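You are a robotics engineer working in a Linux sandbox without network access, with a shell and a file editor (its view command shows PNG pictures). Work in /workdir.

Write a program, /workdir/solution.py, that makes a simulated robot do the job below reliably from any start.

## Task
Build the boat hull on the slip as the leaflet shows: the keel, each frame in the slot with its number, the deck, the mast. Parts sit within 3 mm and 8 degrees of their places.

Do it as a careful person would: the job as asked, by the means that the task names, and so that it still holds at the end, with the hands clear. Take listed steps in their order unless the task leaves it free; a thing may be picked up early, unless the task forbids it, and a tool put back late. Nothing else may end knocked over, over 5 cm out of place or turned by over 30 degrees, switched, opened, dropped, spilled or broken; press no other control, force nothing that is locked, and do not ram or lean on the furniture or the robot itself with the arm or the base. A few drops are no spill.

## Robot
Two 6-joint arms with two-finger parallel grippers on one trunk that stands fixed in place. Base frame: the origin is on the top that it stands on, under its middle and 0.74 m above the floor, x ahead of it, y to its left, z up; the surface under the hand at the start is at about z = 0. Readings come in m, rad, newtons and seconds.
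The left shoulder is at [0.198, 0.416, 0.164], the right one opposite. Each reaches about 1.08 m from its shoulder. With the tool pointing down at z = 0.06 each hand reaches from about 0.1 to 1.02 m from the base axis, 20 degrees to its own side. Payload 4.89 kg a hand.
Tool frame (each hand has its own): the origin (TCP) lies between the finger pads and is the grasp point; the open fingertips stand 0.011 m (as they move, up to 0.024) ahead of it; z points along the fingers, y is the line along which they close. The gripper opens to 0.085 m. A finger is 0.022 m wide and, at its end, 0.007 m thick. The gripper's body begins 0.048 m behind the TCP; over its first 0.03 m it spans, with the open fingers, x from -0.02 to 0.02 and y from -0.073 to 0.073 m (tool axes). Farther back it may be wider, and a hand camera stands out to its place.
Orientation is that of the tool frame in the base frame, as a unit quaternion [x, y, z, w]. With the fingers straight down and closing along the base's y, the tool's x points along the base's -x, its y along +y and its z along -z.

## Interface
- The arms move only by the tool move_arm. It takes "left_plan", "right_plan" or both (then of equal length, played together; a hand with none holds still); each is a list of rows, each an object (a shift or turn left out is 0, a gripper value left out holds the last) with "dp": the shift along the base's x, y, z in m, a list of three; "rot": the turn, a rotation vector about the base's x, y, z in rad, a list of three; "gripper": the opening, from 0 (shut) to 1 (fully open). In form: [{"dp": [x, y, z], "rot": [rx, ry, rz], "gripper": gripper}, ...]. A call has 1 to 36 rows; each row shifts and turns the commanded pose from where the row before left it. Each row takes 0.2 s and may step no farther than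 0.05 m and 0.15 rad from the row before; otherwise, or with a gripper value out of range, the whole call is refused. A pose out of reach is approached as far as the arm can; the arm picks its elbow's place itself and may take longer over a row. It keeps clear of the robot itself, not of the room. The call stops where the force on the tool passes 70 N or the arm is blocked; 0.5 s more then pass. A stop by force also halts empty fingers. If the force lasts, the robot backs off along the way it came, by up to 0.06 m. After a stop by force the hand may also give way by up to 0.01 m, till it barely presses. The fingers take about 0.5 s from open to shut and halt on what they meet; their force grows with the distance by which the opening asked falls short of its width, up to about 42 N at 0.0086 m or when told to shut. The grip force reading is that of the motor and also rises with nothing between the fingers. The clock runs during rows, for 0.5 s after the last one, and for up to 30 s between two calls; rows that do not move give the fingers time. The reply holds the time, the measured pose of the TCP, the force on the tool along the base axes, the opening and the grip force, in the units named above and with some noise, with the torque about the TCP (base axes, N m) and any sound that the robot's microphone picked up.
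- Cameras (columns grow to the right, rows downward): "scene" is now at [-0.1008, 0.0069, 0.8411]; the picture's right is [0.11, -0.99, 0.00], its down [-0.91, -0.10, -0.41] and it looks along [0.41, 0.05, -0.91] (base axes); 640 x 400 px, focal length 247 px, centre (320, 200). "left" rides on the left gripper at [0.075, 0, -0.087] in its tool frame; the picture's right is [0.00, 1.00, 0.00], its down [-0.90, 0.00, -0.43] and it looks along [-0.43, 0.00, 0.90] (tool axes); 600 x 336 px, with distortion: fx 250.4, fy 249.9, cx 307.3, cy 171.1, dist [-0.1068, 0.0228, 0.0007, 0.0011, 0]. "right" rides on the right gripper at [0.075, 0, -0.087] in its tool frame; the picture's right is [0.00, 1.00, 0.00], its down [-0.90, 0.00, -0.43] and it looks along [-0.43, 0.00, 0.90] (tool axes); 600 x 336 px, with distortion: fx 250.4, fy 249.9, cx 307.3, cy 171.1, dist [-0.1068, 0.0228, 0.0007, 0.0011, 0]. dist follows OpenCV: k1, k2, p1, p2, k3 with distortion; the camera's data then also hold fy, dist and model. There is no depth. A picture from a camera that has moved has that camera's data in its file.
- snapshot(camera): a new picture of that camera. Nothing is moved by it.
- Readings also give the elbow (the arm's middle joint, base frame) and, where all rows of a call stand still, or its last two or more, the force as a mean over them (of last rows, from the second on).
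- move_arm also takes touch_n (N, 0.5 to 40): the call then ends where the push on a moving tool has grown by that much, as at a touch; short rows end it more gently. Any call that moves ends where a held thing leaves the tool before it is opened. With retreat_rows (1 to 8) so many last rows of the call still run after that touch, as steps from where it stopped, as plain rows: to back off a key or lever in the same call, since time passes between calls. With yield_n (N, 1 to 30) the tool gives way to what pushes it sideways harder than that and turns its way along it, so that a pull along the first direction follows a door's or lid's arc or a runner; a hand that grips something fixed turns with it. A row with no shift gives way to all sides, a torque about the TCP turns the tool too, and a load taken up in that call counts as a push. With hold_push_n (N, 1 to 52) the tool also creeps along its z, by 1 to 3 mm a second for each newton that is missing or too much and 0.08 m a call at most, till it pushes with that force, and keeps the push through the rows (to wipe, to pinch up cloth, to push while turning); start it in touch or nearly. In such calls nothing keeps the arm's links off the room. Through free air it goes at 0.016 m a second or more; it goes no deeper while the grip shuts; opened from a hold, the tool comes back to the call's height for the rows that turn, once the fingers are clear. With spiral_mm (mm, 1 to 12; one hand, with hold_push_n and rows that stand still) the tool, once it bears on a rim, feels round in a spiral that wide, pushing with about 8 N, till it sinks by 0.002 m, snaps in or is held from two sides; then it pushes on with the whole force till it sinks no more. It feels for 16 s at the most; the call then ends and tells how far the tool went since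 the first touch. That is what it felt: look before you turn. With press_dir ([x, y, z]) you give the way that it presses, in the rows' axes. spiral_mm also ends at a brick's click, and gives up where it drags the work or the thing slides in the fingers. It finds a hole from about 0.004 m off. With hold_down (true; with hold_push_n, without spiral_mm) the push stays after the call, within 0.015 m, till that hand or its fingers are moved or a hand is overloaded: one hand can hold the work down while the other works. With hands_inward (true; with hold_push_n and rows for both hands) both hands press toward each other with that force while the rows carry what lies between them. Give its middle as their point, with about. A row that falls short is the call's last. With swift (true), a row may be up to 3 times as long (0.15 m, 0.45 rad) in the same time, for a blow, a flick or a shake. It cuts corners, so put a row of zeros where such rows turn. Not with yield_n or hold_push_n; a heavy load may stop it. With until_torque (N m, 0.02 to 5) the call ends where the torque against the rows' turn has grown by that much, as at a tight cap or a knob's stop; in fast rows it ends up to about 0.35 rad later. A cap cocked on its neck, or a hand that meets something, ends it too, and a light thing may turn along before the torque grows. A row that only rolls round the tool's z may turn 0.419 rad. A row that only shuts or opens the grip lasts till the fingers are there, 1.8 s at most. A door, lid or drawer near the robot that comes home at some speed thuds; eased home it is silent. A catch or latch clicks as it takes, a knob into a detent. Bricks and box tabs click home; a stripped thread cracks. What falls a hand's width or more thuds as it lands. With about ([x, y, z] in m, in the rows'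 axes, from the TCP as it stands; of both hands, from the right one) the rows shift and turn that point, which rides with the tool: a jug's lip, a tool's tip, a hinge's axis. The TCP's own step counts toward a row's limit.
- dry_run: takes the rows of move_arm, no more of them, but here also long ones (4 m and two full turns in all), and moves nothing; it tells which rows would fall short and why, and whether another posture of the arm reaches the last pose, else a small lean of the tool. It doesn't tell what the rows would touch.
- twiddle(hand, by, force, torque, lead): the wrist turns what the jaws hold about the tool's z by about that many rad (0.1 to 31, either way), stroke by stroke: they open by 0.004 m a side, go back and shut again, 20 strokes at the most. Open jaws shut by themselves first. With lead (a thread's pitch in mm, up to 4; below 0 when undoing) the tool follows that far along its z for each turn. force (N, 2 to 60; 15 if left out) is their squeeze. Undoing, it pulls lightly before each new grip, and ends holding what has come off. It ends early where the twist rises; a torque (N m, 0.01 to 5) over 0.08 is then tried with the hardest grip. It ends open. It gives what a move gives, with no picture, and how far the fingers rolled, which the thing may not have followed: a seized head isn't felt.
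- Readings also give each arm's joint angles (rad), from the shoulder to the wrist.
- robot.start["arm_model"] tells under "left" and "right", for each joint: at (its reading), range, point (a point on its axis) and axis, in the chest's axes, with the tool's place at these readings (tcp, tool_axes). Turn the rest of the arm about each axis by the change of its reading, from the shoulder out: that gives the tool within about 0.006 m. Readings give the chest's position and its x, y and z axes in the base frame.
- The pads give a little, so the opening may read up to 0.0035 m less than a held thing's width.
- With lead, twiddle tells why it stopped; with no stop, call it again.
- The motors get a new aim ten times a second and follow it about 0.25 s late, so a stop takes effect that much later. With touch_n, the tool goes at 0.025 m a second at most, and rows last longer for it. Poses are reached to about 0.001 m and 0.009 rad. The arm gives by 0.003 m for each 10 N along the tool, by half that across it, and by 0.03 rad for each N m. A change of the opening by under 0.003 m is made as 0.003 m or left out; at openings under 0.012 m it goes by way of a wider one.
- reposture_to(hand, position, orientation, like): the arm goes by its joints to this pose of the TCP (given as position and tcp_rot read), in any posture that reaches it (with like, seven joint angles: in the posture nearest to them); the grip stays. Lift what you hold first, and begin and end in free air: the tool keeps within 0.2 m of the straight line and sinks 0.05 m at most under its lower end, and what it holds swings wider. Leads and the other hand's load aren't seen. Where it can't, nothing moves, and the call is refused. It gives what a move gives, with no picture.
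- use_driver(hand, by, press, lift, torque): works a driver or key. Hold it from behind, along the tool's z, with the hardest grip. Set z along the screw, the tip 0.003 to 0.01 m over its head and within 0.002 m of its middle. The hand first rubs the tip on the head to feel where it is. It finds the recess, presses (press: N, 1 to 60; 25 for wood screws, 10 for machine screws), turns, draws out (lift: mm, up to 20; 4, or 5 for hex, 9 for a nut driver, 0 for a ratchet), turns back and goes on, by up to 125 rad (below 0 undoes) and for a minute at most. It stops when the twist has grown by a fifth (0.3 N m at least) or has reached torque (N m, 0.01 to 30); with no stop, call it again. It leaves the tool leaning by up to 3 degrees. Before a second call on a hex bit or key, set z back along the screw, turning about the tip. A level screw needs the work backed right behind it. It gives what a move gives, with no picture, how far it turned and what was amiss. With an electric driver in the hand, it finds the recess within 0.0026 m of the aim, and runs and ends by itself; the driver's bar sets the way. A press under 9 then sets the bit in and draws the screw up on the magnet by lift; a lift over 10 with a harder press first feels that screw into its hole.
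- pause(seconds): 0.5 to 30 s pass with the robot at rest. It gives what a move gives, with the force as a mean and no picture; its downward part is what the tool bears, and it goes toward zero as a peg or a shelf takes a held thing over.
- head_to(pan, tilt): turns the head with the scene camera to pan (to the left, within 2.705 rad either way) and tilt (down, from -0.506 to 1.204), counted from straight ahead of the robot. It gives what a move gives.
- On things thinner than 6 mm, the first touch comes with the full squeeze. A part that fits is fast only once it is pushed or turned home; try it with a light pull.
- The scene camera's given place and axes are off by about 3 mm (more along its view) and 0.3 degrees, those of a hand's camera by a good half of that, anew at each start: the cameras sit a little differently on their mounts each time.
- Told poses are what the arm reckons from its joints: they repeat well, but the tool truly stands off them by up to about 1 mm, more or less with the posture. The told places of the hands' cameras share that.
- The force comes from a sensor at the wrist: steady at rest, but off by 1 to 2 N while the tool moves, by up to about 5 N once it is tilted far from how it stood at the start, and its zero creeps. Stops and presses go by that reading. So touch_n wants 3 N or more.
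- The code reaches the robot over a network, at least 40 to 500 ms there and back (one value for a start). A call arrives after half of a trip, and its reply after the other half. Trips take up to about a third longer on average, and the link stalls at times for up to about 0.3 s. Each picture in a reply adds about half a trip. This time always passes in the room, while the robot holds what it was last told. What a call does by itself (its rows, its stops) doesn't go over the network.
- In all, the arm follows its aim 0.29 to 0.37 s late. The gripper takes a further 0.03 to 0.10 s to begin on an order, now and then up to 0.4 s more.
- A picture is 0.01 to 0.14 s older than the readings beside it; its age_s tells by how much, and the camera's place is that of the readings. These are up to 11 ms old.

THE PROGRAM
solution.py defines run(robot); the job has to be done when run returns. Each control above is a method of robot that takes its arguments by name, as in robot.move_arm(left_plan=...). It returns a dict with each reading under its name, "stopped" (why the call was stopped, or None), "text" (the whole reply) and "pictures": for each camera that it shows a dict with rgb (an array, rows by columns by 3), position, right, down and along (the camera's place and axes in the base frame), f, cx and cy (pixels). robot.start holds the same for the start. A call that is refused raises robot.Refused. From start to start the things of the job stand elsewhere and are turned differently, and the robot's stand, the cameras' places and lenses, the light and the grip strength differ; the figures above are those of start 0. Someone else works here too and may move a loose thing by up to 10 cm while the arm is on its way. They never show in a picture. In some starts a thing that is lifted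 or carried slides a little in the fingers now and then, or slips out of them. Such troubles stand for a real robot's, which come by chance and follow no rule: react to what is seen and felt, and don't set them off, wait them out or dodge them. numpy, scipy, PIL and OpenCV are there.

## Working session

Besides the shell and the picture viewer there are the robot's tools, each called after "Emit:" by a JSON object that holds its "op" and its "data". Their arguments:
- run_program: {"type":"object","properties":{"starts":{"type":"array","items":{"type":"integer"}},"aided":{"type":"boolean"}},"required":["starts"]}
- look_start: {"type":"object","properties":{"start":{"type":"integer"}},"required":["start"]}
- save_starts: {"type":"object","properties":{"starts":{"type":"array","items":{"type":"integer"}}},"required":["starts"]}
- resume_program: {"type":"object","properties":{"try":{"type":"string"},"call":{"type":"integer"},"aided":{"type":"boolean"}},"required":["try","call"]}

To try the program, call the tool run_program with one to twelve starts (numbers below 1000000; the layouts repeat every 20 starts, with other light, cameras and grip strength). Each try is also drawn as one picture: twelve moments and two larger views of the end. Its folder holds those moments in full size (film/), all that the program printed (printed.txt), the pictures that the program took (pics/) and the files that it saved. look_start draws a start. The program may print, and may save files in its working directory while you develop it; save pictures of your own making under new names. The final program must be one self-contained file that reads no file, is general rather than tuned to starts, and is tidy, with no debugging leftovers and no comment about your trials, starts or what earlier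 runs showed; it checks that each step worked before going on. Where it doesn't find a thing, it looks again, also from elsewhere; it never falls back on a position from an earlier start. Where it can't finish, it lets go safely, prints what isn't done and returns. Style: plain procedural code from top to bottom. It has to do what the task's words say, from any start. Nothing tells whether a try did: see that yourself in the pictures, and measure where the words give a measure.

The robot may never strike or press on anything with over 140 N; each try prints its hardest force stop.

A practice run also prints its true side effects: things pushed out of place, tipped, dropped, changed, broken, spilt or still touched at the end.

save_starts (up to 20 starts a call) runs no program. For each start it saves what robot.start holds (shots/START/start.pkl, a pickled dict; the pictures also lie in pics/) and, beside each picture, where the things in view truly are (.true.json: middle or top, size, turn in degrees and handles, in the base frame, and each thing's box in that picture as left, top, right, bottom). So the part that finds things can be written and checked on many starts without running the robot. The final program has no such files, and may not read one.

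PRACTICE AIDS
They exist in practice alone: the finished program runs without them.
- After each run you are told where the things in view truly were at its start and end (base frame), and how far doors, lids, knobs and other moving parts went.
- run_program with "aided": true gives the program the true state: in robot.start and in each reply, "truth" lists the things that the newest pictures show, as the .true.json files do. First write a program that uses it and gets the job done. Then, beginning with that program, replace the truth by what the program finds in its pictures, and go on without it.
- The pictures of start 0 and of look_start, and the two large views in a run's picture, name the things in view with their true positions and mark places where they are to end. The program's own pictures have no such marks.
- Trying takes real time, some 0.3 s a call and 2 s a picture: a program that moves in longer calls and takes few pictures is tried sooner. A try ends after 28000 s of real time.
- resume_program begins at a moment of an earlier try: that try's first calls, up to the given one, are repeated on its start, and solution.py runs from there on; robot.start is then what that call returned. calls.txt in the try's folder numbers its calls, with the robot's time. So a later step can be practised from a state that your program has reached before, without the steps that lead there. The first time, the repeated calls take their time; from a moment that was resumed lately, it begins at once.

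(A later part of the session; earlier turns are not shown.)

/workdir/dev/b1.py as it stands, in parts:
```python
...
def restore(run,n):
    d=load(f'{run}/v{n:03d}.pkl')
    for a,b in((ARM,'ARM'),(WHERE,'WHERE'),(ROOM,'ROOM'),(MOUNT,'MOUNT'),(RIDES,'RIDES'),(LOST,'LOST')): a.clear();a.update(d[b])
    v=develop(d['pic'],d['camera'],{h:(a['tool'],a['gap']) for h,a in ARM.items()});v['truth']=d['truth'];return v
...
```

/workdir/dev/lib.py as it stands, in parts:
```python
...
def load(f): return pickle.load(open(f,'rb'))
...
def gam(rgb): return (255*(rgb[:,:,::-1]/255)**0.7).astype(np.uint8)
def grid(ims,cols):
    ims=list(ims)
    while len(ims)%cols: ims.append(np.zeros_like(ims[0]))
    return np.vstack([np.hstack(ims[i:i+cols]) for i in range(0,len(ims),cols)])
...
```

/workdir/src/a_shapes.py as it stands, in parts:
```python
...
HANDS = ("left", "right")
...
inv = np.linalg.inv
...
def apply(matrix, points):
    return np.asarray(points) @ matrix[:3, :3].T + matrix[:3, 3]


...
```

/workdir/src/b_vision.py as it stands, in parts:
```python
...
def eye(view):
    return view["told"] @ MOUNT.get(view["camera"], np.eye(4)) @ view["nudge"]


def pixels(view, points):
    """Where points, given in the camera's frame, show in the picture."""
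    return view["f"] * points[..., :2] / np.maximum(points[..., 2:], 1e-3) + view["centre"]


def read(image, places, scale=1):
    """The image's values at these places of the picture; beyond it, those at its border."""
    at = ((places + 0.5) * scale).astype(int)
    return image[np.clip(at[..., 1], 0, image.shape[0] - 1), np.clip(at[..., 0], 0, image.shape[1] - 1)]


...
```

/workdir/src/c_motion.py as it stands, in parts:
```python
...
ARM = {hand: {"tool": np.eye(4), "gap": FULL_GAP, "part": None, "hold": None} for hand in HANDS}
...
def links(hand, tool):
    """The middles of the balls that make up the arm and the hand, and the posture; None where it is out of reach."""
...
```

```bash
cd /workdir && cat dev/wrap.py dev/build.py dev/sum.py dev/b1.py dev/lib.py dev/x1.py; ls runs; ls runs/010_start0 | head -20
```

```text
# ======== development wrapper (not part of the final program)
import pickle, time, traceback
_LOG = open("log.txt", "w"); _S = {"t": 0, "n": 0, "truth": {}, "calls": 0}
_TN={'building slip':('slip',25,0),'boat keel':('keel',42.5,0),'bow frame':('frame 1',30,0),'fore frame':('frame 2',30,0),'midship frame':('frame 3',30,0),'aft frame':('frame 4',30,0),'stern frame':('frame 5',30,0),'boat deck':('deck',12.5,0),'boat mast':('mast',91,0),'frame rack board':('rack',16,0),'keel and deck board':('board',17,90)}
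def log(*a): print("%6.1f #%d p%d" % (_S["t"], _S["calls"], _S["n"]), *a, file=_LOG, flush=True)
def off(name, world, rel=False):
    T = _S["truth"]
    if name not in T or name not in world: return ""
    d = (middle_of(name, world)[:3, 3] - T[name]["centre"]) * 1000
    s = "off(%.1f %.1f %.1f tilt %.0f/%s)" % (*d, np.degrees(np.arccos(np.clip(world[name][2, 2], -1, 1))), T[name]["tilt"])
    if rel and SEAT[name][0] in T:
        b = SEAT[name][0]; s += " rel(%.1f %.1f %.1f)" % tuple(d - (middle_of(b, world)[:3, 3] - T[b]["centre"]) * 1000)
    return s
class _Proxy:
    def __init__(self, robot): self.r = robot; self.start = robot.start; self.Refused = robot.Refused; self.seen(robot.start)
    def seen(self, r):
        _S["t"] = r.get("t", _S["t"])
        held = [a["part"] for a in ARM.values()]
        for t in r.get("truth") or []:
            if t["name"] in _TN:
                k = _TN[t["name"]][0]; o = _S["truth"].get(k)
                if o and k not in held and (np.linalg.norm(np.subtract(o["centre"], t["centre"])) > 0.0025 or abs(o["yaw"] - t["yaw"]) % 358 > 1):
                    log("MOVED", k, o["centre"], o["yaw"], "->", t["centre"], t["yaw"], t["tilt"])
                _S["truth"][k] = t
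    def __getattr__(self, name):
        def call(**kw):
            if name == "move_arm": kw = _inject(self.r, kw)
            r = getattr(self.r, name)(**kw); _S["calls"] += 1; self.seen(r)
            if r.get("stopped"): log("STOP", r["stopped"][:110], [r.get(h + "_wrist_force") for h in HANDS if h + "_plan" in kw])
            if r.get("heard"): log("HEARD", r["heard"])
            if "leant" in r["text"] or name == "move_arm" and "short" in r["text"]: log("TEXT", [l for l in r["text"].split("\n") if "leant" in l or "short" in l])
            if name == "snapshot":
                _S["n"] += 1
                pickle.dump({"pic": r["pictures"][kw["camera"]], "camera": kw["camera"], "ARM": ARM, "WHERE": WHERE, "MOUNT": MOUNT, "RIDES": RIDES, "ROOM": ROOM, "LOST": LOST, "truth": _S["truth"]}, open("v%03d.pkl" % _S["n"], "wb"))
            return r
        return call
def _inject(robot, kw):
    """Fault injection: opens the fingers part way through a carry."""
    for hand in HANDS:
        rows, part = kw.get(hand + "_plan"), ARM[hand]["part"]
        if rows and part and _DROPS.get(part) and len(rows) >= _DROPS[part][0][1] and "touch_n" not in kw:
            share = _DROPS[part].pop(0)[0]; cut = max(1, int(share * len(rows)))
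            log("INJECT drop", part, share)
            robot.move_arm(**{hand + "_plan": rows[:cut - 1] + [dict(rows[cut - 1], gripper=min(1, ARM[hand]["gap"] / 0.085 + 0.25))]})
            return {hand + "_plan": [{"gripper": 0}]}
    return kw
_run = run
def run(robot):
    t0 = time.process_time()
    _setup(robot)
    try: _run(_Proxy(robot))
    except Exception: log(traceback.format_exc()); print("CRASH", traceback.format_exc()[-300:])
    log("END cpu %.0f" % (time.process_time() - t0))
_DROPS = {}
def _setup(robot): pass
import sys,glob,re
src=''.join(open(f).read() for f in sorted(glob.glob('/workdir/src/[a-e]_*.py')))
if sys.argv[1]=='final':
    src=''.join(l for l in src.splitlines(True) if not re.match(r'\s*log\(',l))
else:
    src+=open('/workdir/dev/wrap.py').read()
    for f in sys.argv[2:]: src+=open(f).read()
open('/workdir/solution.py','w').write(src);compile(src,'s','exec');print(len(src.splitlines()),'lines')
import sys,re,glob
for r in sys.argv[1:]:
  for run in sorted(glob.glob(f'/workdir/runs/{r}*')):
    L=open(run+'/log.txt').read().split('\n')
    n=lambda k:sum(k in l for l in L)
    print('##',run.split('/')[-1],L[-2].strip(),'| dry',n(' dry '),'noway',n('no way'),'lineups',n('line up'),'|',open(run+'/printed.txt').read().strip().replace('\n',' / ')[:300])
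    last=''
    for l in L:
        m=re.search(r'== (.*) attempt (\d+)',l)
        s=None
        if m and int(m[2])>=2: s=l
        elif any(k in l for k in('MOVED','HEARD','missed','hand over','TEXT','Error','INJECT','refused')): s=l
        elif 'STOP' in l and 'changed by as much' not in l: s=l
        elif 'seat error' in l and 'held' in last:
            e=[float(x) for x in re.findall(r'-?\d+\.\d*',l.split('[',1)[1])]
            if max(map(abs,e[:3]))>2.2 or sum(x*x for x in e[3:])**.5>(4 if 'frame' in l else 2): s=l+' '+last[last.find('off'):]
        elif ' held ' in l or 'before grip' in l:
            q=[float(x) for x in re.findall(r'\[(-?\d+\.\d*),',l)]
            if min(q)<0.62: s=l
        if s: print('  ',re.sub(r' +',' ',s)[:150])
        last=l
# benchmark of measure_held on a run's pictures
exec(open('/workdir/dev/lib.py').read())
def log(*a): pass
import re
np.set_printoptions(precision=1,suppress=True,linewidth=200)
def restore(run,n):
    d=load(f'{run}/v{n:03d}.pkl')
    for a,b in((ARM,'ARM'),(WHERE,'WHERE'),(ROOM,'ROOM'),(MOUNT,'MOUNT'),(RIDES,'RIDES'),(LOST,'LOST')): a.clear();a.update(d[b])
    v=develop(d['pic'],d['camera'],{h:(a['tool'],a['gap']) for h,a in ARM.items()});v['truth']=d['truth'];return v
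def offs(name,w,T): return (middle_of(name,w)[:3,3]-T[name]['centre'])*1000
if __name__=='__main__':
  run=sys.argv[1];ps=[int(x) for x in sys.argv[2:]]
  for n in ps:
    views=[restore(run,n-1),restore(run,n)];T=views[1]['truth']
    hand=[h for h in HANDS if ARM[h]['part']][0];arm=ARM[hand];name=arm['part'];hold=arm['hold']
    for k in range(3):
        t0=time.time()
        arm['hold']=twist(RANDOM.normal(size=6)*IN_HAND*0.7*(k>0))@hold
        w,q=fit(views,known_world(),[([name],arm['tool'],IN_HAND)]+hull_bodies(),(14,6))
        b=SEAT[name][0]
        print(n,name,'q %.2f/%d base %.2f/%d'%(*q[name],*q[b]),offs(name,w,T),offs(b,w,T),'%.1fs'%(time.time()-t0))
import sys,glob,json,time,pickle,os;sys.path.insert(0,'/workdir/dev')
for _f in sorted(glob.glob('/workdir/src/[a-e]_*.py')): exec(compile(open(_f).read(),_f,'exec'))
def load(f): return pickle.load(open(f,'rb'))
TN={'building slip':('slip',25,0),'boat keel':('keel',42.5,0),'bow frame':('frame 1',30,0),'fore frame':('frame 2',30,0),'midship frame':('frame 3',30,0),'aft frame':('frame 4',30,0),'stern frame':('frame 5',30,0),'boat deck':('deck',12.5,0),'boat mast':('mast',91,0),'frame rack board':('rack',16,0),'keel and deck board':('board',17,90)}
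def true_world(things,maxtilt=2):
    return {TN[t['name']][0]:pose(*t['centre'],(t['yaw']+TN[t['name']][2])*DEG)@pose(0,0,-TN[t['name']][1]*MM) for t in things if t['name'] in TN and t['tilt']<=maxtilt}
def start_views(s):
    st=load(f'/workdir/shots/{s}/start.pkl');things=[]
    for c in('scene','left','right'): things+=json.load(open(f'/workdir/shots/{s}/pics/000_{c}.true.json'))['things']
    hands={h:(rigid(Rotation.from_quat(st[h+'_tcp_rot']).as_matrix(),st[h+'_position']),st[h+'_finger_gap']) for h in HANDS}
    return {c:develop(st['pictures'][c],c,hands) for c in('scene','left','right')},true_world(things)
def old_view(f,cam):
    p=load(f);v=develop(p,cam,{cam:(rigid(p['tcp'][1],p['tcp'][0]),p.get('gap',0.085))});v['truth']=p['truth'];return v
def gam(rgb): return (255*(rgb[:,:,::-1]/255)**0.7).astype(np.uint8)
def grid(ims,cols):
    ims=list(ims)
    while len(ims)%cols: ims.append(np.zeros_like(ims[0]))
    return np.vstack([np.hstack(ims[i:i+cols]) for i in range(0,len(ims),cols)])
def overlay(v,world,names=None,sc=1.5):
    im=cv2.resize(gam(v['rgb']),None,fx=sc,fy=sc,interpolation=cv2.INTER_CUBIC);d=draw(v,world)
    for n in names or world:
        P,o,b=visible_edges(v,d,n,world[n])
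        for p,bb in zip(pixels(v,P),b): cv2.circle(im,tuple(map(int,(p+.5)*sc*16-8)),10,(255,0,0) if bb else (255,255,0),-1,cv2.LINE_AA,4)
    return im
def err(name,a,b):
    d=min((untwist(inv(b@pose(*SHAPE[name]['middle']))@a@t@pose(*SHAPE[name]['middle'])) for t in likenesses(name)),key=lambda d:np.linalg.norm(d[3:]))
    return '[%5.1f %5.1f %5.1f |%5.1f %5.1f %5.1f]'%(*d[:3]*1000,*d[3:]/DEG)

def _run(robot):
    note(robot.start)
    hand="left";home=ARM[hand]["tool"].copy();d=np.array([np.cos(-106*DEG),np.sin(-106*DEG),0]);across=np.cross(UP,d)
    def z(): return round((ARM[hand]["tool"][2,3]-home[2,3])*1000+45,1)
    def back():
        slide(robot,hand,(home[2,3]-ARM[hand]["tool"][2,3])*UP,speed=0.4);follow(robot,hand,[ARM[hand]["tool"],home],speed=0.4)
    for off_ in (0,1,-1,2,-2):
        for label,opt in (("t8",dict(touch_n=8)),("t20",dict(touch_n=20)),("y2t12",dict(touch_n=12,yield_n=2)),("y4t12",dict(touch_n=12,yield_n=4)),("spiral",None)):
            slide(robot,hand,off_*MM*d);p0=ARM[hand]["tool"].copy()
            try:
                slide(robot,hand,-0.0465*UP,**(opt or dict(touch_n=6)));z1=z();txt=""
                if opt is None and z1>3:
                    r=robot.move_arm(left_plan=[{}]*3,hold_push_n=12,spiral_mm=2,press_dir=[0,0,-1]);note(r);txt=r["text"][:200].replace("\n"," ")
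            except robot.Refused as e: txt=str(e);z1=0
            m=untwist(ARM[hand]["tool"]@inv(p0));dp=ARM[hand]["tool"][:3,3]-p0[:3,3]
            log("TRY",off_,label,"at %.1f"%((p0[:3,3]-home[:3,3])@d*1000),"z",z1,z(),"moved %.1f %.1f"%(dp@d*1000,dp@across*1000),np.round(m[3:]/DEG,1),txt)
            back()
    robot.snapshot(camera="right");log({k:(t["centre"],t["yaw"],t["tilt"]) for k,t in _S["truth"].items() if k in("slip","keel","frame 3")})
002_start3
003_start17
004_start19
005_start19
006_start0
006_start19
006_start5
006_start8
007_start0
008_start0
009_start8
010_start0
010_start19
010_start5
010_start8
011_start19
calls.txt
film
film.png
log.txt
pics
printed.txt
solution.py
v001.pkl
v002.pkl
v003.pkl
v004.pkl
v005.pkl
v006.pkl
v007.pkl
v008.pkl
v009.pkl
v010.pkl
v011.pkl
v012.pkl
v013.pkl
```

View /workdir/start0/pics/000_scene.png

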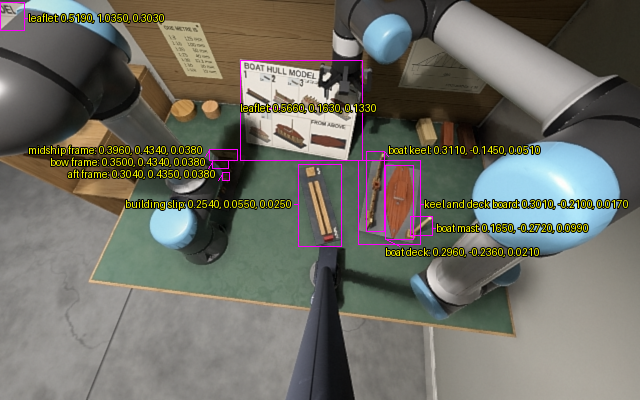

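```bash
cd /workdir && sed -n 160,176p runs/010_start0/calls.txt | cut -c1-300; grep -n "#16[0-9] \|#17[0-9] " runs/010_start0/log.txt | cut -c1-260; ls runs/010_start0/film | head -20
```

```text
160 210.6 s move_arm
161 210.7 s snapshot
162 210.8 s snapshot
163 212.3 s move_arm
164 212.4 s dry_run
165 213.6 s move_arm
166 213.7 s dry_run
167 218.7 s dry_run
168 220.9 s move_arm
169 221.1 s dry_run
170 222.1 s move_arm
171 222.2 s snapshot
172 222.3 s snapshot
173 224.2 s move_arm
174 224.3 s snapshot
175 224.4 s snapshot
176 225.9 s move_arm
98: 210.6 #162 p61    held frame 2 [1.04, 70.0] [0.84, 336.3] off(0.4 0.9 -7.9 tilt 1/11) rel(0.2 1.3 -7.8)
99: 213.6 #166 p61 no way right [0.419 0.114 0.236] start room 0.009 goal room 0.027
100: 220.9 #168 p61 STOP stopped in row 9 (right hand): the arm was blocked; the commanded pose is now the measured one [[-0.3, 1.8, -1.5]]
101: 220.9 #168 p61 TEXT ['the right wrist leant on something, up to 37 N']
102: 222.1 #170 p61 STOP stopped in row 3 (right hand): the arm was blocked; the commanded pose is now the measured one [[-0.8, 1.7, -1.4]]
103: 222.1 #170 p61 TEXT ['the right wrist leant on something, up to 48 N']
104: 222.1 #172 p63    held frame 2 [1.03, 68.0] [0.84, 198.37] off(0.0 0.4 -9.8 tilt 2/11) rel(-0.2 1.1 -9.8)
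105: 222.1 #172 p63    line up [-1.4  0.2 17.7] [0.34 2.47 0.14]
106: 224.2 #173 p63 TEXT ['the right wrist leant on something, up to 21 N']
107: 224.2 #175 p65    held frame 2 [1.05, 72.0] [0.83, 234.93] off(0.3 1.5 -7.4 tilt 1/14) rel(-0.3 2.3 -7.3)
108: 224.2 #175 p65    line up [ 0.3 -0.1  2.2] [-0.32 -0.44  0.01]
109: 225.9 #178 p67    held frame 2 [1.04, 72.0] [0.84, 245.31] off(0.6 0.8 -8.3 tilt 1/14) rel(-0.0 1.6 -8.3)
110: 225.9 #178 p67    line up [-1.3 -0.1 -0.7] [-0.29  1.21  0.08]
00_0s.png
01_33s.png
02_62s.png
03_120s.png
04_155s.png
05_195s.png
06_243s.png
07_311s.png
08_399s.png
09_555s.png
10_690s.png
11_813s.png
```

```bash
cd /workdir && python3 - <<'E'
import cv2,numpy as np
a=[cv2.imread(f'runs/010_start0/film/{n}.png') for n in('05_195s','06_243s')]
print(a[0].shape)
cv2.imwrite('/tmp/a.png',np.hstack(a))
E
python3 - <<'E'
__name__='x';exec(open('/workdir/dev/b1.py').read())
np.set_printoptions(precision=3)
for n in (61,62,63):
    v=restore('/workdir/runs/010_start0',n)
    for h in HANDS:
        t=ARM[h]['tool'];b,s=links(h,t)
        print(n,h,t[:3,3],t[:3,2],s)
        if n==63: print(b[[13,14,15,16,24,25,26,27,28,29,30]])
E
```

```text
(400, 640, 3)
61 left [0.309 0.02  0.133] [-0.304  0.802 -0.514] [-0.874  0.663  0.133  1.005  0.286 -0.178]
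61 right [ 0.4  -0.36  0.33] [-0.297 -0.002 -0.955] [-0.183  0.394  0.33   0.296 -0.056  0.172]
62 left [0.309 0.022 0.151] [-0.307  0.807 -0.504] [-0.873  0.662  0.151  1.017  0.287 -0.181]
62 right [ 0.526 -0.357  0.462] [ 0.272 -0.345 -0.898] [ 0.032  0.405  0.462 -0.283 -0.362 -0.173]
63 left [0.309 0.022 0.151] [-0.307  0.807 -0.504] [-0.873  0.662  0.151  1.017  0.287 -0.181]
[[ 0.114  0.141  0.509]
 [ 0.196  0.211  0.509]
 [ 0.15   0.172  0.509]
 [ 0.219  0.23   0.509]
 [ 0.452 -0.047  0.358]
 [ 0.421 -0.073  0.358]
 [ 0.385 -0.103  0.358]
 [ 0.349 -0.133  0.358]
 [ 0.366 -0.153  0.316]
 [ 0.383 -0.174  0.273]
 [ 0.389 -0.19   0.283]]
63 right [ 0.526 -0.357  0.462] [ 0.272 -0.345 -0.898] [ 0.032  0.405  0.462 -0.283 -0.362 -0.173]
[[-0.021 -0.285  0.582]
 [-0.018 -0.392  0.582]
 [-0.02  -0.332  0.582]
 [-0.017 -0.422  0.582]
 [ 0.369 -0.41   0.652]
 [ 0.367 -0.37   0.652]
 [ 0.366 -0.323  0.652]
 [ 0.364 -0.276  0.652]
 [ 0.412 -0.275  0.666]
 [ 0.46  -0.273  0.68 ]
 [ 0.455 -0.266  0.698]]
```

View /tmp/a.png

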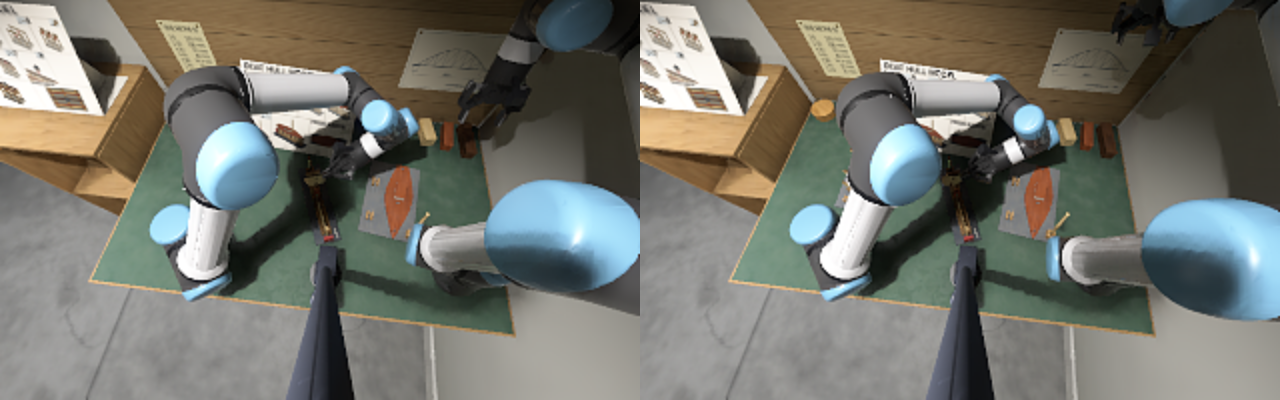

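```bash
cd /workdir && cp solution.py /tmp/sol_prev.py && cat > solution.py <<'E'
import cv2, numpy as np, pickle
def run(robot):
    ims=[];ps=[]
    for pan,tilt in ((-0.5,0.1),(0.5,0.1)):
        robot.head_to(pan=pan,tilt=tilt)
        p=robot.snapshot(camera="scene")["pictures"]["scene"];ps.append(p)
        ims.append(p["rgb"][:,:,::-1])
    cv2.imwrite("up.png",np.hstack(ims[::-1]));pickle.dump(ps,open("up.pkl","wb"))
E
```

```text
(no output)
```

Emit:
{"op": "run_program", "data": {"starts": [0,5,13], "aided": true}}

```text
start 0: the program ran to its end; ended at 4 s after 4 calls; force stops 0; side effects: none; picture: runs/012_start0/film.png
truly, at the start (base frame, m): building slip middle [0.254, 0.055, 0.025], turned 21.0 degrees; boat keel middle [0.311, -0.145, 0.051], turned -8.0 degrees; bow frame middle [0.35, 0.434, 0.038], turned -91.0 degrees; fore frame middle [0.212, 0.436, 0.038], turned -91.0 degrees; midship frame middle [0.396, 0.434, 0.038], turned -91.0 degrees; aft frame middle [0.304, 0.435, 0.038], turned -91.0 degrees; stern frame middle [0.258, 0.435, 0.038], turned -91.0 degrees; boat deck middle [0.296, -0.236, 0.021], turned 172.0 degrees; boat mast middle [0.165, -0.272, 0.099], turned -98.0 degrees; leaflet middle [0.566, 0.163, 0.133], turned -95.0 degrees; leaflet middle [0.519, 1.035, 0.303], turned -90.0 degrees; keel and deck board middle [0.301, -0.21, 0.017], turned -98.0 degrees
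truly, at the end (base frame, m): building slip middle [0.254, 0.055, 0.025], turned 21.0 degrees; boat keel middle [0.311, -0.145, 0.051], turned -8.0 degrees; bow frame middle [0.35, 0.434, 0.038], turned -91.0 degrees; fore frame middle [0.212, 0.436, 0.038], turned -91.0 degrees; midship frame middle [0.396, 0.434, 0.038], turned -91.0 degrees; aft frame middle [0.304, 0.435, 0.038], turned -91.0 degrees; stern frame middle [0.258, 0.435, 0.038], turned -91.0 degrees; boat deck middle [0.296, -0.236, 0.021], turned 172.0 degrees; leaflet middle [0.566, 0.163, 0.133], turned -95.0 degrees; leaflet middle [0.519, 1.035, 0.303], turned -90.0 degrees; keel and deck board middle [0.301, -0.21, 0.017], turned -98.0 degrees

start 5: the program ran to its end; ended at 4 s after 4 calls; force stops 0; side effects: none; picture: runs/012_start5/film.png
truly, at the start (base frame, m): building slip middle [0.314, 0.08, 0.025], turned -140.0 degrees; boat keel middle [0.366, -0.164, 0.051], turned 0.0 degrees; bow frame middle [0.384, 0.37, 0.038], turned -63.0 degrees; fore frame middle [0.26, 0.308, 0.038], turned -63.0 degrees; midship frame middle [0.425, 0.39, 0.038], turned -63.0 degrees; aft frame middle [0.342, 0.349, 0.038], turned -63.0 degrees; stern frame middle [0.301, 0.329, 0.038], turned -63.0 degrees; boat deck middle [0.364, -0.257, 0.021], turned 180.0 degrees; boat mast middle [0.239, -0.31, 0.099], turned -90.0 degrees; leaflet middle [0.618, 0.138, 0.133], turned -87.0 degrees; frame rack board middle [0.342, 0.349, 0.016], turned -63.0 degrees; keel and deck board middle [0.365, -0.23, 0.017], turned -90.0 degrees; pear bowl blank middle [0.68, 0.515, 0.021], turned -171.0 degrees; oak bowl blank middle [0.665, 0.635, 0.017], turned -126.0 degrees
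truly, at the end (base frame, m): building slip middle [0.314, 0.08, 0.025], turned -140.0 degrees; boat keel middle [0.366, -0.164, 0.051], turned 0.0 degrees; bow frame middle [0.384, 0.37, 0.038], turned -63.0 degrees; fore frame middle [0.26, 0.308, 0.038], turned -63.0 degrees; midship frame middle [0.425, 0.39, 0.038], turned -63.0 degrees; aft frame middle [0.342, 0.349, 0.038], turned -63.0 degrees; stern frame middle [0.301, 0.329, 0.038], turned -63.0 degrees; boat deck middle [0.364, -0.257, 0.021], turned 180.0 degrees; boat mast middle [0.239, -0.31, 0.099], turned -90.0 degrees; leaflet middle [0.618, 0.138, 0.133], turned -87.0 degrees; frame rack board middle [0.342, 0.349, 0.016], turned -63.0 degrees; keel and deck board middle [0.365, -0.23, 0.017], turned -90.0 degrees; pear bowl blank middle [0.68, 0.515, 0.021], turned -171.0 degrees; oak bowl blank middle [0.665, 0.635, 0.017], turned -126.0 degrees

start 13: the program ran to its end; ended at 5 s after 4 calls; force stops 0; side effects: none; picture: runs/012_start13/film.png
truly, at the start (base frame, m): building slip middle [0.295, -0.006, 0.025], turned 168.0 degrees; boat keel middle [0.368, -0.227, 0.051], turned -1.0 degrees; bow frame middle [0.394, 0.274, 0.038], turned -115.0 degrees; fore frame middle [0.269, 0.332, 0.038], turned -115.0 degrees; midship frame middle [0.436, 0.255, 0.038], turned -115.0 degrees; aft frame middle [0.352, 0.294, 0.038], turned -115.0 degrees; stern frame middle [0.311, 0.313, 0.038], turned -115.0 degrees; boat deck middle [0.413, -0.336, 0.021], turned 4.0 degrees; boat mast middle [0.239, -0.372, 0.099], turned -91.0 degrees; pear bowl blank middle [0.68, 0.465, 0.021], turned -171.0 degrees; leaflet middle [0.63, 0.01, 0.133], turned -90.0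 degrees; oak bowl blank middle [0.665, 0.585, 0.017], turned -126.0 degrees; keel and deck board middle [0.366, -0.293, 0.017], turned -91.0 degrees; frame rack board middle [0.352, 0.294, 0.016], turned -115.0 degrees; lime spindle blank middle [0.663, -0.45, 0.023], turned -169.0 degrees
truly, at the end (base frame, m): building slip middle [0.295, -0.006, 0.025], turned 168.0 degrees; boat keel middle [0.368, -0.227, 0.051], turned -1.0 degrees; bow frame middle [0.394, 0.274, 0.038], turned -115.0 degrees; midship frame middle [0.436, 0.255, 0.038], turned -115.0 degrees; boat deck middle [0.413, -0.336, 0.021], turned 4.0 degrees; pear bowl blank middle [0.68, 0.465, 0.021], turned -171.0 degrees; leaflet middle [0.63, 0.01, 0.133], turned -90.0 degrees; oak bowl blank middle [0.665, 0.585, 0.017], turned -126.0 degrees; keel and deck board middle [0.366, -0.293, 0.017], turned -91.0 degrees; frame rack board middle [0.352, 0.294, 0.016], turned -115.0 degrees; lime spindle blank middle [0.663, -0.45, 0.023], turned -169.0 degrees
```

```bash
cd /workdir && python3 - <<'E'
import cv2,numpy as np
cv2.imwrite('/tmp/a.png',np.vstack([cv2.imread(f'runs/012_start{k}/up.png') for k in(0,5,13)]))
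E
```

```text
(no output)
```

View /tmp/a.png

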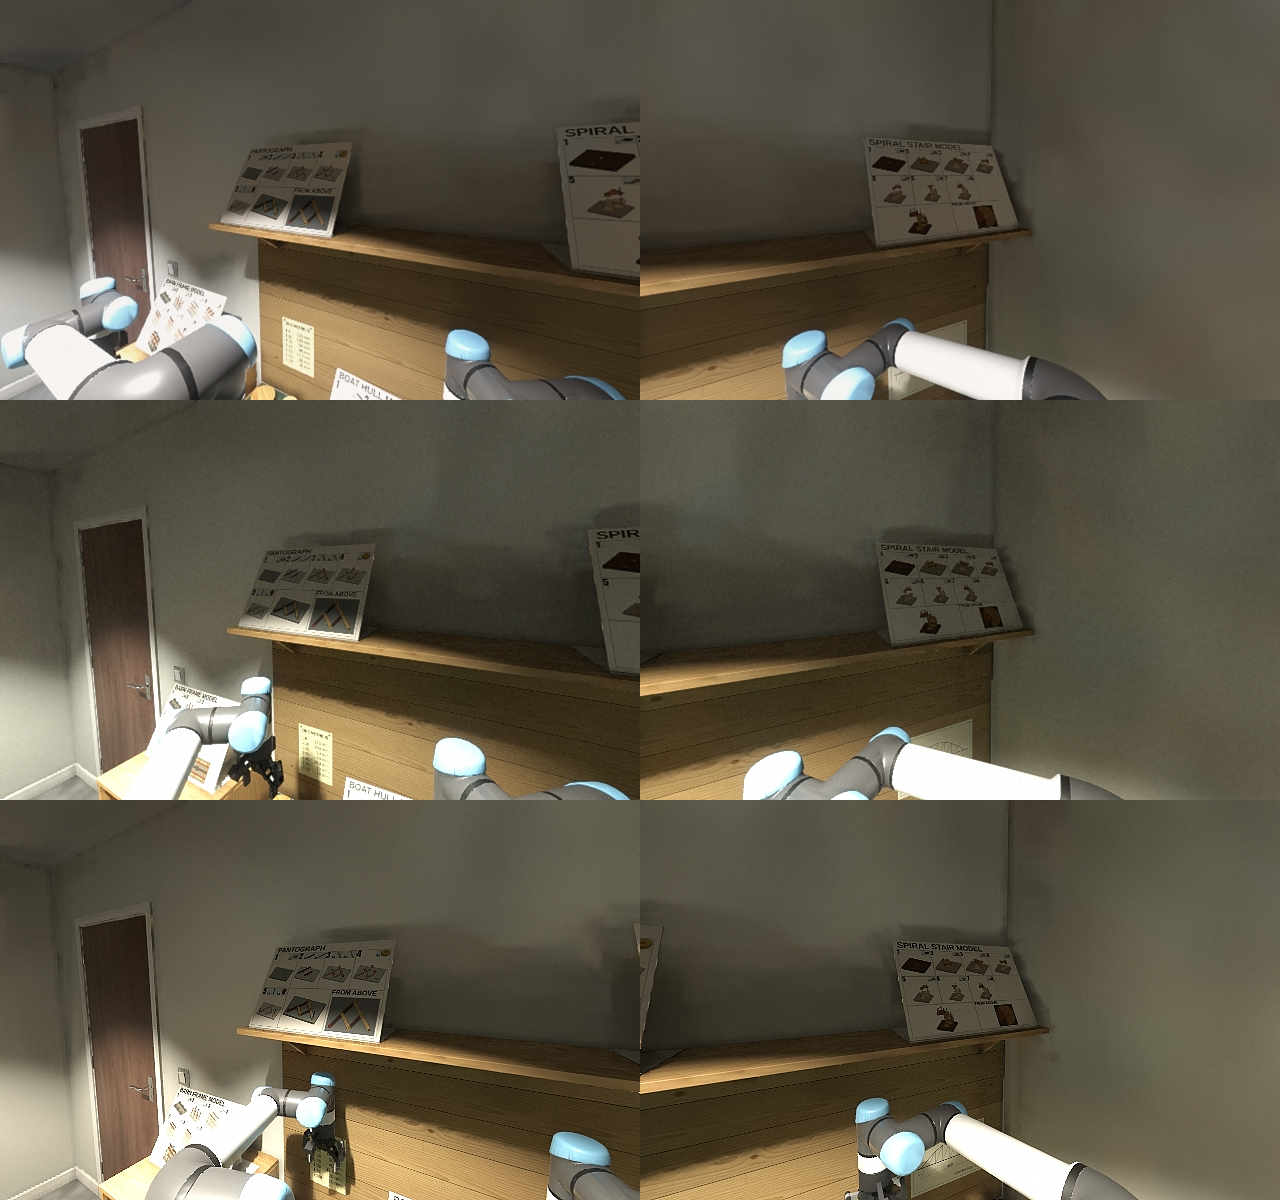

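```bash
cd /workdir && python3 - <<'E'
import pickle,numpy as np,cv2
np.set_printoptions(precision=3,suppress=True)
def ray(p,u,v): 
    d=np.array(p['right'])*(u-p['cx'])/p['f']+np.array(p['down'])*(v-p['cy'])/p['f']+np.array(p['along']);return np.array(p['position']),d
for k,pts in ((0,dict(frontR=(391,231),frontmid=(100,258),backmid=(100,240),corner=(351,150))),(5,dict(frontR=(393,232),frontmid=(100,262),backmid=(100,243),corner=(355,130)))):
    p=pickle.load(open(f'runs/012_start{k}/up.pkl','rb'))[0]
    for n,(u,v) in pts.items():
        o,d=ray(p,u,v)
        print(k,n,o,[o+d*(x-o[0])/d[0] for x in(0.5,0.55,0.6,0.72,0.78)])
    cv2.imwrite(f'/tmp/u{k}.png',cv2.resize((255*(p['rgb'][130:330,:420,::-1]/255)**0.6).astype(np.uint8),None,fx=3,fy=3,interpolation=cv2.INTER_CUBIC))
E
```

```text
0 frontR [-0.079 -0.044  0.929] [array([ 0.5  , -0.622,  0.749]), array([ 0.55 , -0.671,  0.733]), array([ 0.6  , -0.721,  0.717]), array([ 0.72 , -0.841,  0.68 ]), array([ 0.78 , -0.901,  0.661])]
0 frontmid [-0.079 -0.044  0.929] [array([0.5  , 0.1  , 0.777]), array([0.55 , 0.113, 0.764]), array([0.6  , 0.125, 0.751]), array([0.72 , 0.155, 0.72 ]), array([0.78 , 0.17 , 0.704])]
0 backmid [-0.079 -0.044  0.929] [array([0.5  , 0.098, 0.811]), array([0.55 , 0.11 , 0.801]), array([0.6  , 0.122, 0.791]), array([0.72 , 0.152, 0.766]), array([0.78 , 0.166, 0.754])]
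0 corner [-0.079 -0.044  0.929] [array([ 0.5  , -0.459,  0.999]), array([ 0.55 , -0.495,  1.005]), array([ 0.6  , -0.531,  1.011]), array([ 0.72 , -0.617,  1.026]), array([ 0.78 , -0.66 ,  1.033])]
5 frontR [-0.079 -0.044  0.929] [array([ 0.5  , -0.613,  0.754]), array([ 0.55 , -0.662,  0.739]), array([ 0.6  , -0.711,  0.724]), array([ 0.72 , -0.829,  0.687]), array([ 0.78 , -0.888,  0.669])]
5 frontmid [-0.079 -0.044  0.929] [array([0.5  , 0.083, 0.775]), array([0.55 , 0.094, 0.761]), array([0.6  , 0.105, 0.748]), array([0.72 , 0.131, 0.716]), array([0.78 , 0.145, 0.7  ])]
5 backmid [-0.079 -0.044  0.929] [array([0.5  , 0.081, 0.809]), array([0.55 , 0.092, 0.798]), array([0.6  , 0.103, 0.788]), array([0.72 , 0.128, 0.763]), array([0.78 , 0.141, 0.751])]
5 corner [-0.079 -0.044  0.929] [array([ 0.5  , -0.466,  1.046]), array([ 0.55 , -0.502,  1.057]), array([ 0.6  , -0.539,  1.067]), array([ 0.72 , -0.626,  1.091]), array([ 0.78 , -0.67 ,  1.103])]
```

View /tmp/u0.png

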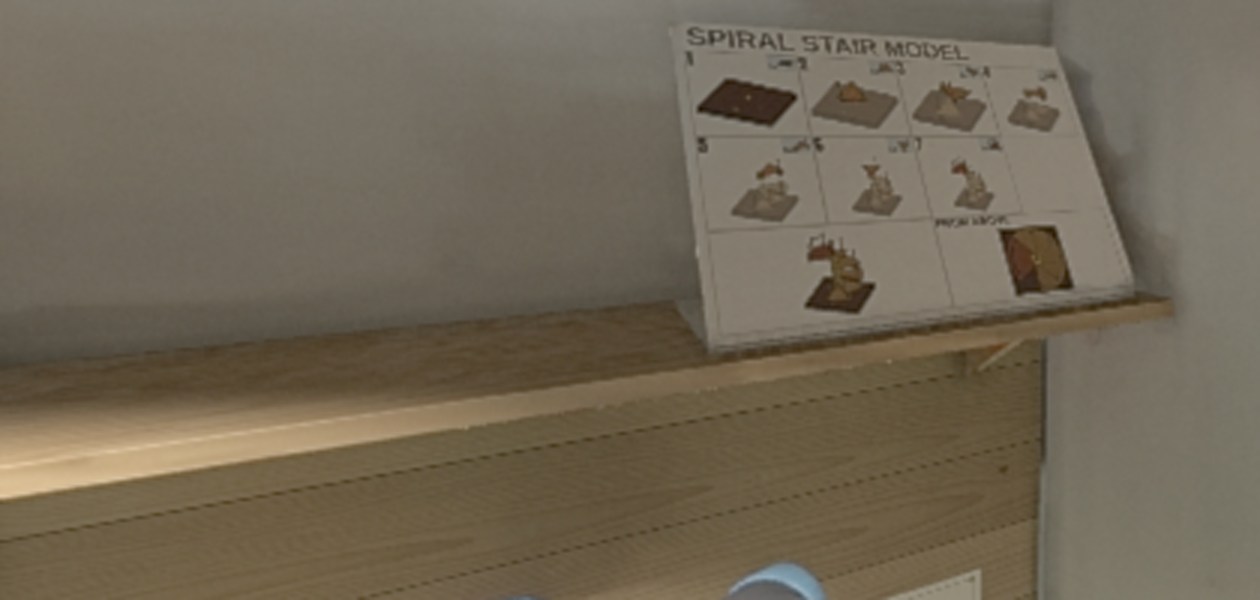

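```bash
cd /workdir && grep -n "slipped\|HEARD\|== frame 4" runs/010_start0/log.txt | head -20; grep -n "candidate frame 4" runs/010_start0/log.txt | head -30 | cut -c1-170; grep room runs/010_start0/log.txt | head -1
```

```text
186: 391.3 #322 p137 == frame 4 attempt 0 hand None lost []
192: 412.0 #332 p138 == frame 4 attempt 1 hand left lost []
194: 416.9 #334 p138 HEARD thud
195: 418.5 #335 p138 == frame 4 attempt 2 hand None lost ['frame 4']
211: 435.8 #355 p144 == frame 4 attempt 3 hand None lost ['frame 4']
228: 487.1 #388 p153 == frame 4 attempt 4 hand None lost ['frame 4']
251: 535.5 #419 p162 == frame 4 attempt 5 hand None lost ['frame 4']
274: 584.0 #450 p171 == frame 4 attempt 6 hand None lost ['frame 4']
290: 606.6 #470 p177 == frame 4 attempt 7 hand None lost ['frame 4']
306: 636.2 #492 p183 == frame 4 attempt 8 hand None lost ['frame 4']
323: 690.1 #525 p192 == frame 4 attempt 9 hand None lost ['frame 4']
340: 734.1 #556 p201 == frame 4 attempt 10 hand None lost ['frame 4']
356: 755.1 #576 p207 == frame 4 attempt 11 hand None lost ['frame 4']
199: 435.8 #355 p144    candidate frame 4 [0.491 0.065 0.058] [0.64, 55.66] off(186.1 -72.8 46.9 tilt 13/75) False
200: 435.8 #355 p144    candidate frame 4 [0.49  0.06  0.057] [0.65, 55.5] off(185.0 -78.1 46.2 tilt 25/75) False
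201: 435.8 #355 p144    candidate frame 4 [0.494 0.065 0.05 ] [0.67, 68.17] off(189.3 -72.6 38.6 tilt 10/75) False
202: 435.8 #355 p144    candidate frame 4 [0.5   0.178 0.05 ] [0.64, 60.85] off(195.3 40.5 38.7 tilt 22/75) False
203: 435.8 #355 p144    candidate frame 4 [0.485 0.067 0.071] [0.56, 19.34] off(180.0 -71.1 59.8 tilt 49/75) False
204: 435.8 #355 p144    candidate frame 4 [0.495 0.056 0.052] [0.63, 49.99] off(190.1 -81.7 40.8 tilt 157/75) False
205: 435.8 #355 p144    candidate frame 4 [0.488 0.06  0.061] [0.64, 51.86] off(183.3 -77.9 49.6 tilt 31/75) False
206: 435.8 #355 p144    candidate frame 4 [0.491 0.065 0.059] [0.65, 59.68] off(185.6 -73.4 48.0 tilt 15/75) False
207: 435.8 #355 p144    candidate frame 4 [0.495 0.066 0.056] [0.64, 54.87] off(189.6 -71.8 44.9 tilt 168/75) False
208: 435.8 #355 p144    candidate frame 4 [0.491 0.062 0.053] [0.64, 52.99] off(186.3 -75.7 42.0 tilt 27/75) False
209: 435.8 #355 p144    candidate frame 4 [0.49  0.061 0.056] [0.58, 27.2] off(185.4 -77.3 45.4 tilt 37/75) False
210: 435.8 #355 p144    candidate frame 4 [0.494 0.06  0.048] [0.51, 2.79] off(188.5 -77.7 37.0 tilt 50/75) False
215: 465.7 #377 p150    candidate frame 4 [0.505 0.192 0.055] [0.71, 93.51] off(199.8 53.6 44.0 tilt 39/75) False
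216: 465.7 #377 p150    candidate frame 4 [0.489 0.047 0.062] [0.64, 55.85] off(184.5 -91.0 50.7 tilt 29/75) False
217: 465.7 #377 p150    candidate frame 4 [0.491 0.044 0.062] [0.6, 33.27] off(185.8 -93.7 51.2 tilt 148/75) False
218: 465.7 #377 p150    candidate frame 4 [0.489 0.037 0.056] [0.64, 57.16] off(184.1 -101.2 45.0 tilt 21/75) False
219: 465.7 #377 p150    candidate frame 4 [0.503 0.185 0.057] [0.71, 88.87] off(197.7 47.4 46.1 tilt 24/75) False
220: 465.7 #377 p150    candidate frame 4 [0.492 0.048 0.056] [0.62, 45.95] off(186.9 -89.9 45.4 tilt 148/75) True
221: 487.1 #388 p153    candidate frame 4 [0.491 0.046 0.057] [0.51, 3.11] off(186.0 -92.3 45.9 tilt 153/75) False
222: 487.1 #388 p153    candidate frame 4 [0.491 0.047 0.059] [0.52, 7.97] off(186.4 -90.9 48.4 tilt 154/75) False
223: 487.1 #388 p153    candidate frame 4 [0.491 0.052 0.064] [0.55, 20.84] off(185.8 -85.9 52.9 tilt 173/75) False
224: 487.1 #388 p153    candidate frame 4 [0.492 0.051 0.063] [0.55, 21.42] off(186.5 -86.7 51.9 tilt 170/75) False
225: 487.1 #388 p153    candidate frame 4 [0.494 0.065 0.056] [0.53, 11.24] off(189.2 -72.7 45.5 tilt 11/75) False
226: 487.1 #388 p153    candidate frame 4 [0.491 0.061 0.06 ] [0.51, 2.85] off(186.3 -76.9 48.6 tilt 10/75) False
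227: 487.1 #388 p153    candidate frame 4 [0.493 0.042 0.051] [0.49, -3.64] off(188.2 -96.4 40.2 tilt 151/75) False
232: 509.0 #408 p159    candidate frame 4 [0.491 0.035 0.053] [0.64, 46.05] off(186.0 -103.2 41.6 tilt 26/75) False
233: 509.0 #408 p159    candidate frame 4 [0.494 0.046 0.052] [0.61, 34.57] off(188.6 -92.2 41.1 tilt 157/75) False
234: 509.0 #408 p159    candidate frame 4 [0.496 0.049 0.047] [0.62, 39.27] off(190.8 -89.1 35.5 tilt 164/75) False
235: 509.0 #408 p159    candidate frame 4 [0.491 0.039 0.054] [0.63, 45.62] off(186.1 -99.2 42.6 tilt 17/75) False
236: 509.0 #408 p159    candidate frame 4 [0.494 0.036 0.055] [0.54, 13.23] off(189.3 -102.4 44.0 tilt 126/75) False
  21.3 #22 p6 room [-0.56  0.75] [0.52, 0.51, 0.54, 0.56, 0.6, 0.68, 0.68, 0.68, 0.67, 0.45, 0.45, 0.46, 0.46, 0.47, 0.48, 0.48, 0.51, 0.68, 0.68, 0.59, 0.58, 0.56]
```

```bash
cd /workdir && python3 - <<'E'
__name__='x';exec(open('/workdir/dev/b1.py').read())
ims=[]
for n in range(139,145):
    v=restore('/workdir/runs/010_start0',n)
    im=gam(v['rgb']).copy();p=pixels(v,apply(inv(eye(v)),[v['truth']['frame 4']['centre']]))[0]
    cv2.circle(im,tuple(map(int,p)),40,(255,0,255),1);ims.append(im)
cv2.imwrite('/tmp/a.png',grid(ims,2))
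E
```

```text
(no output)
```

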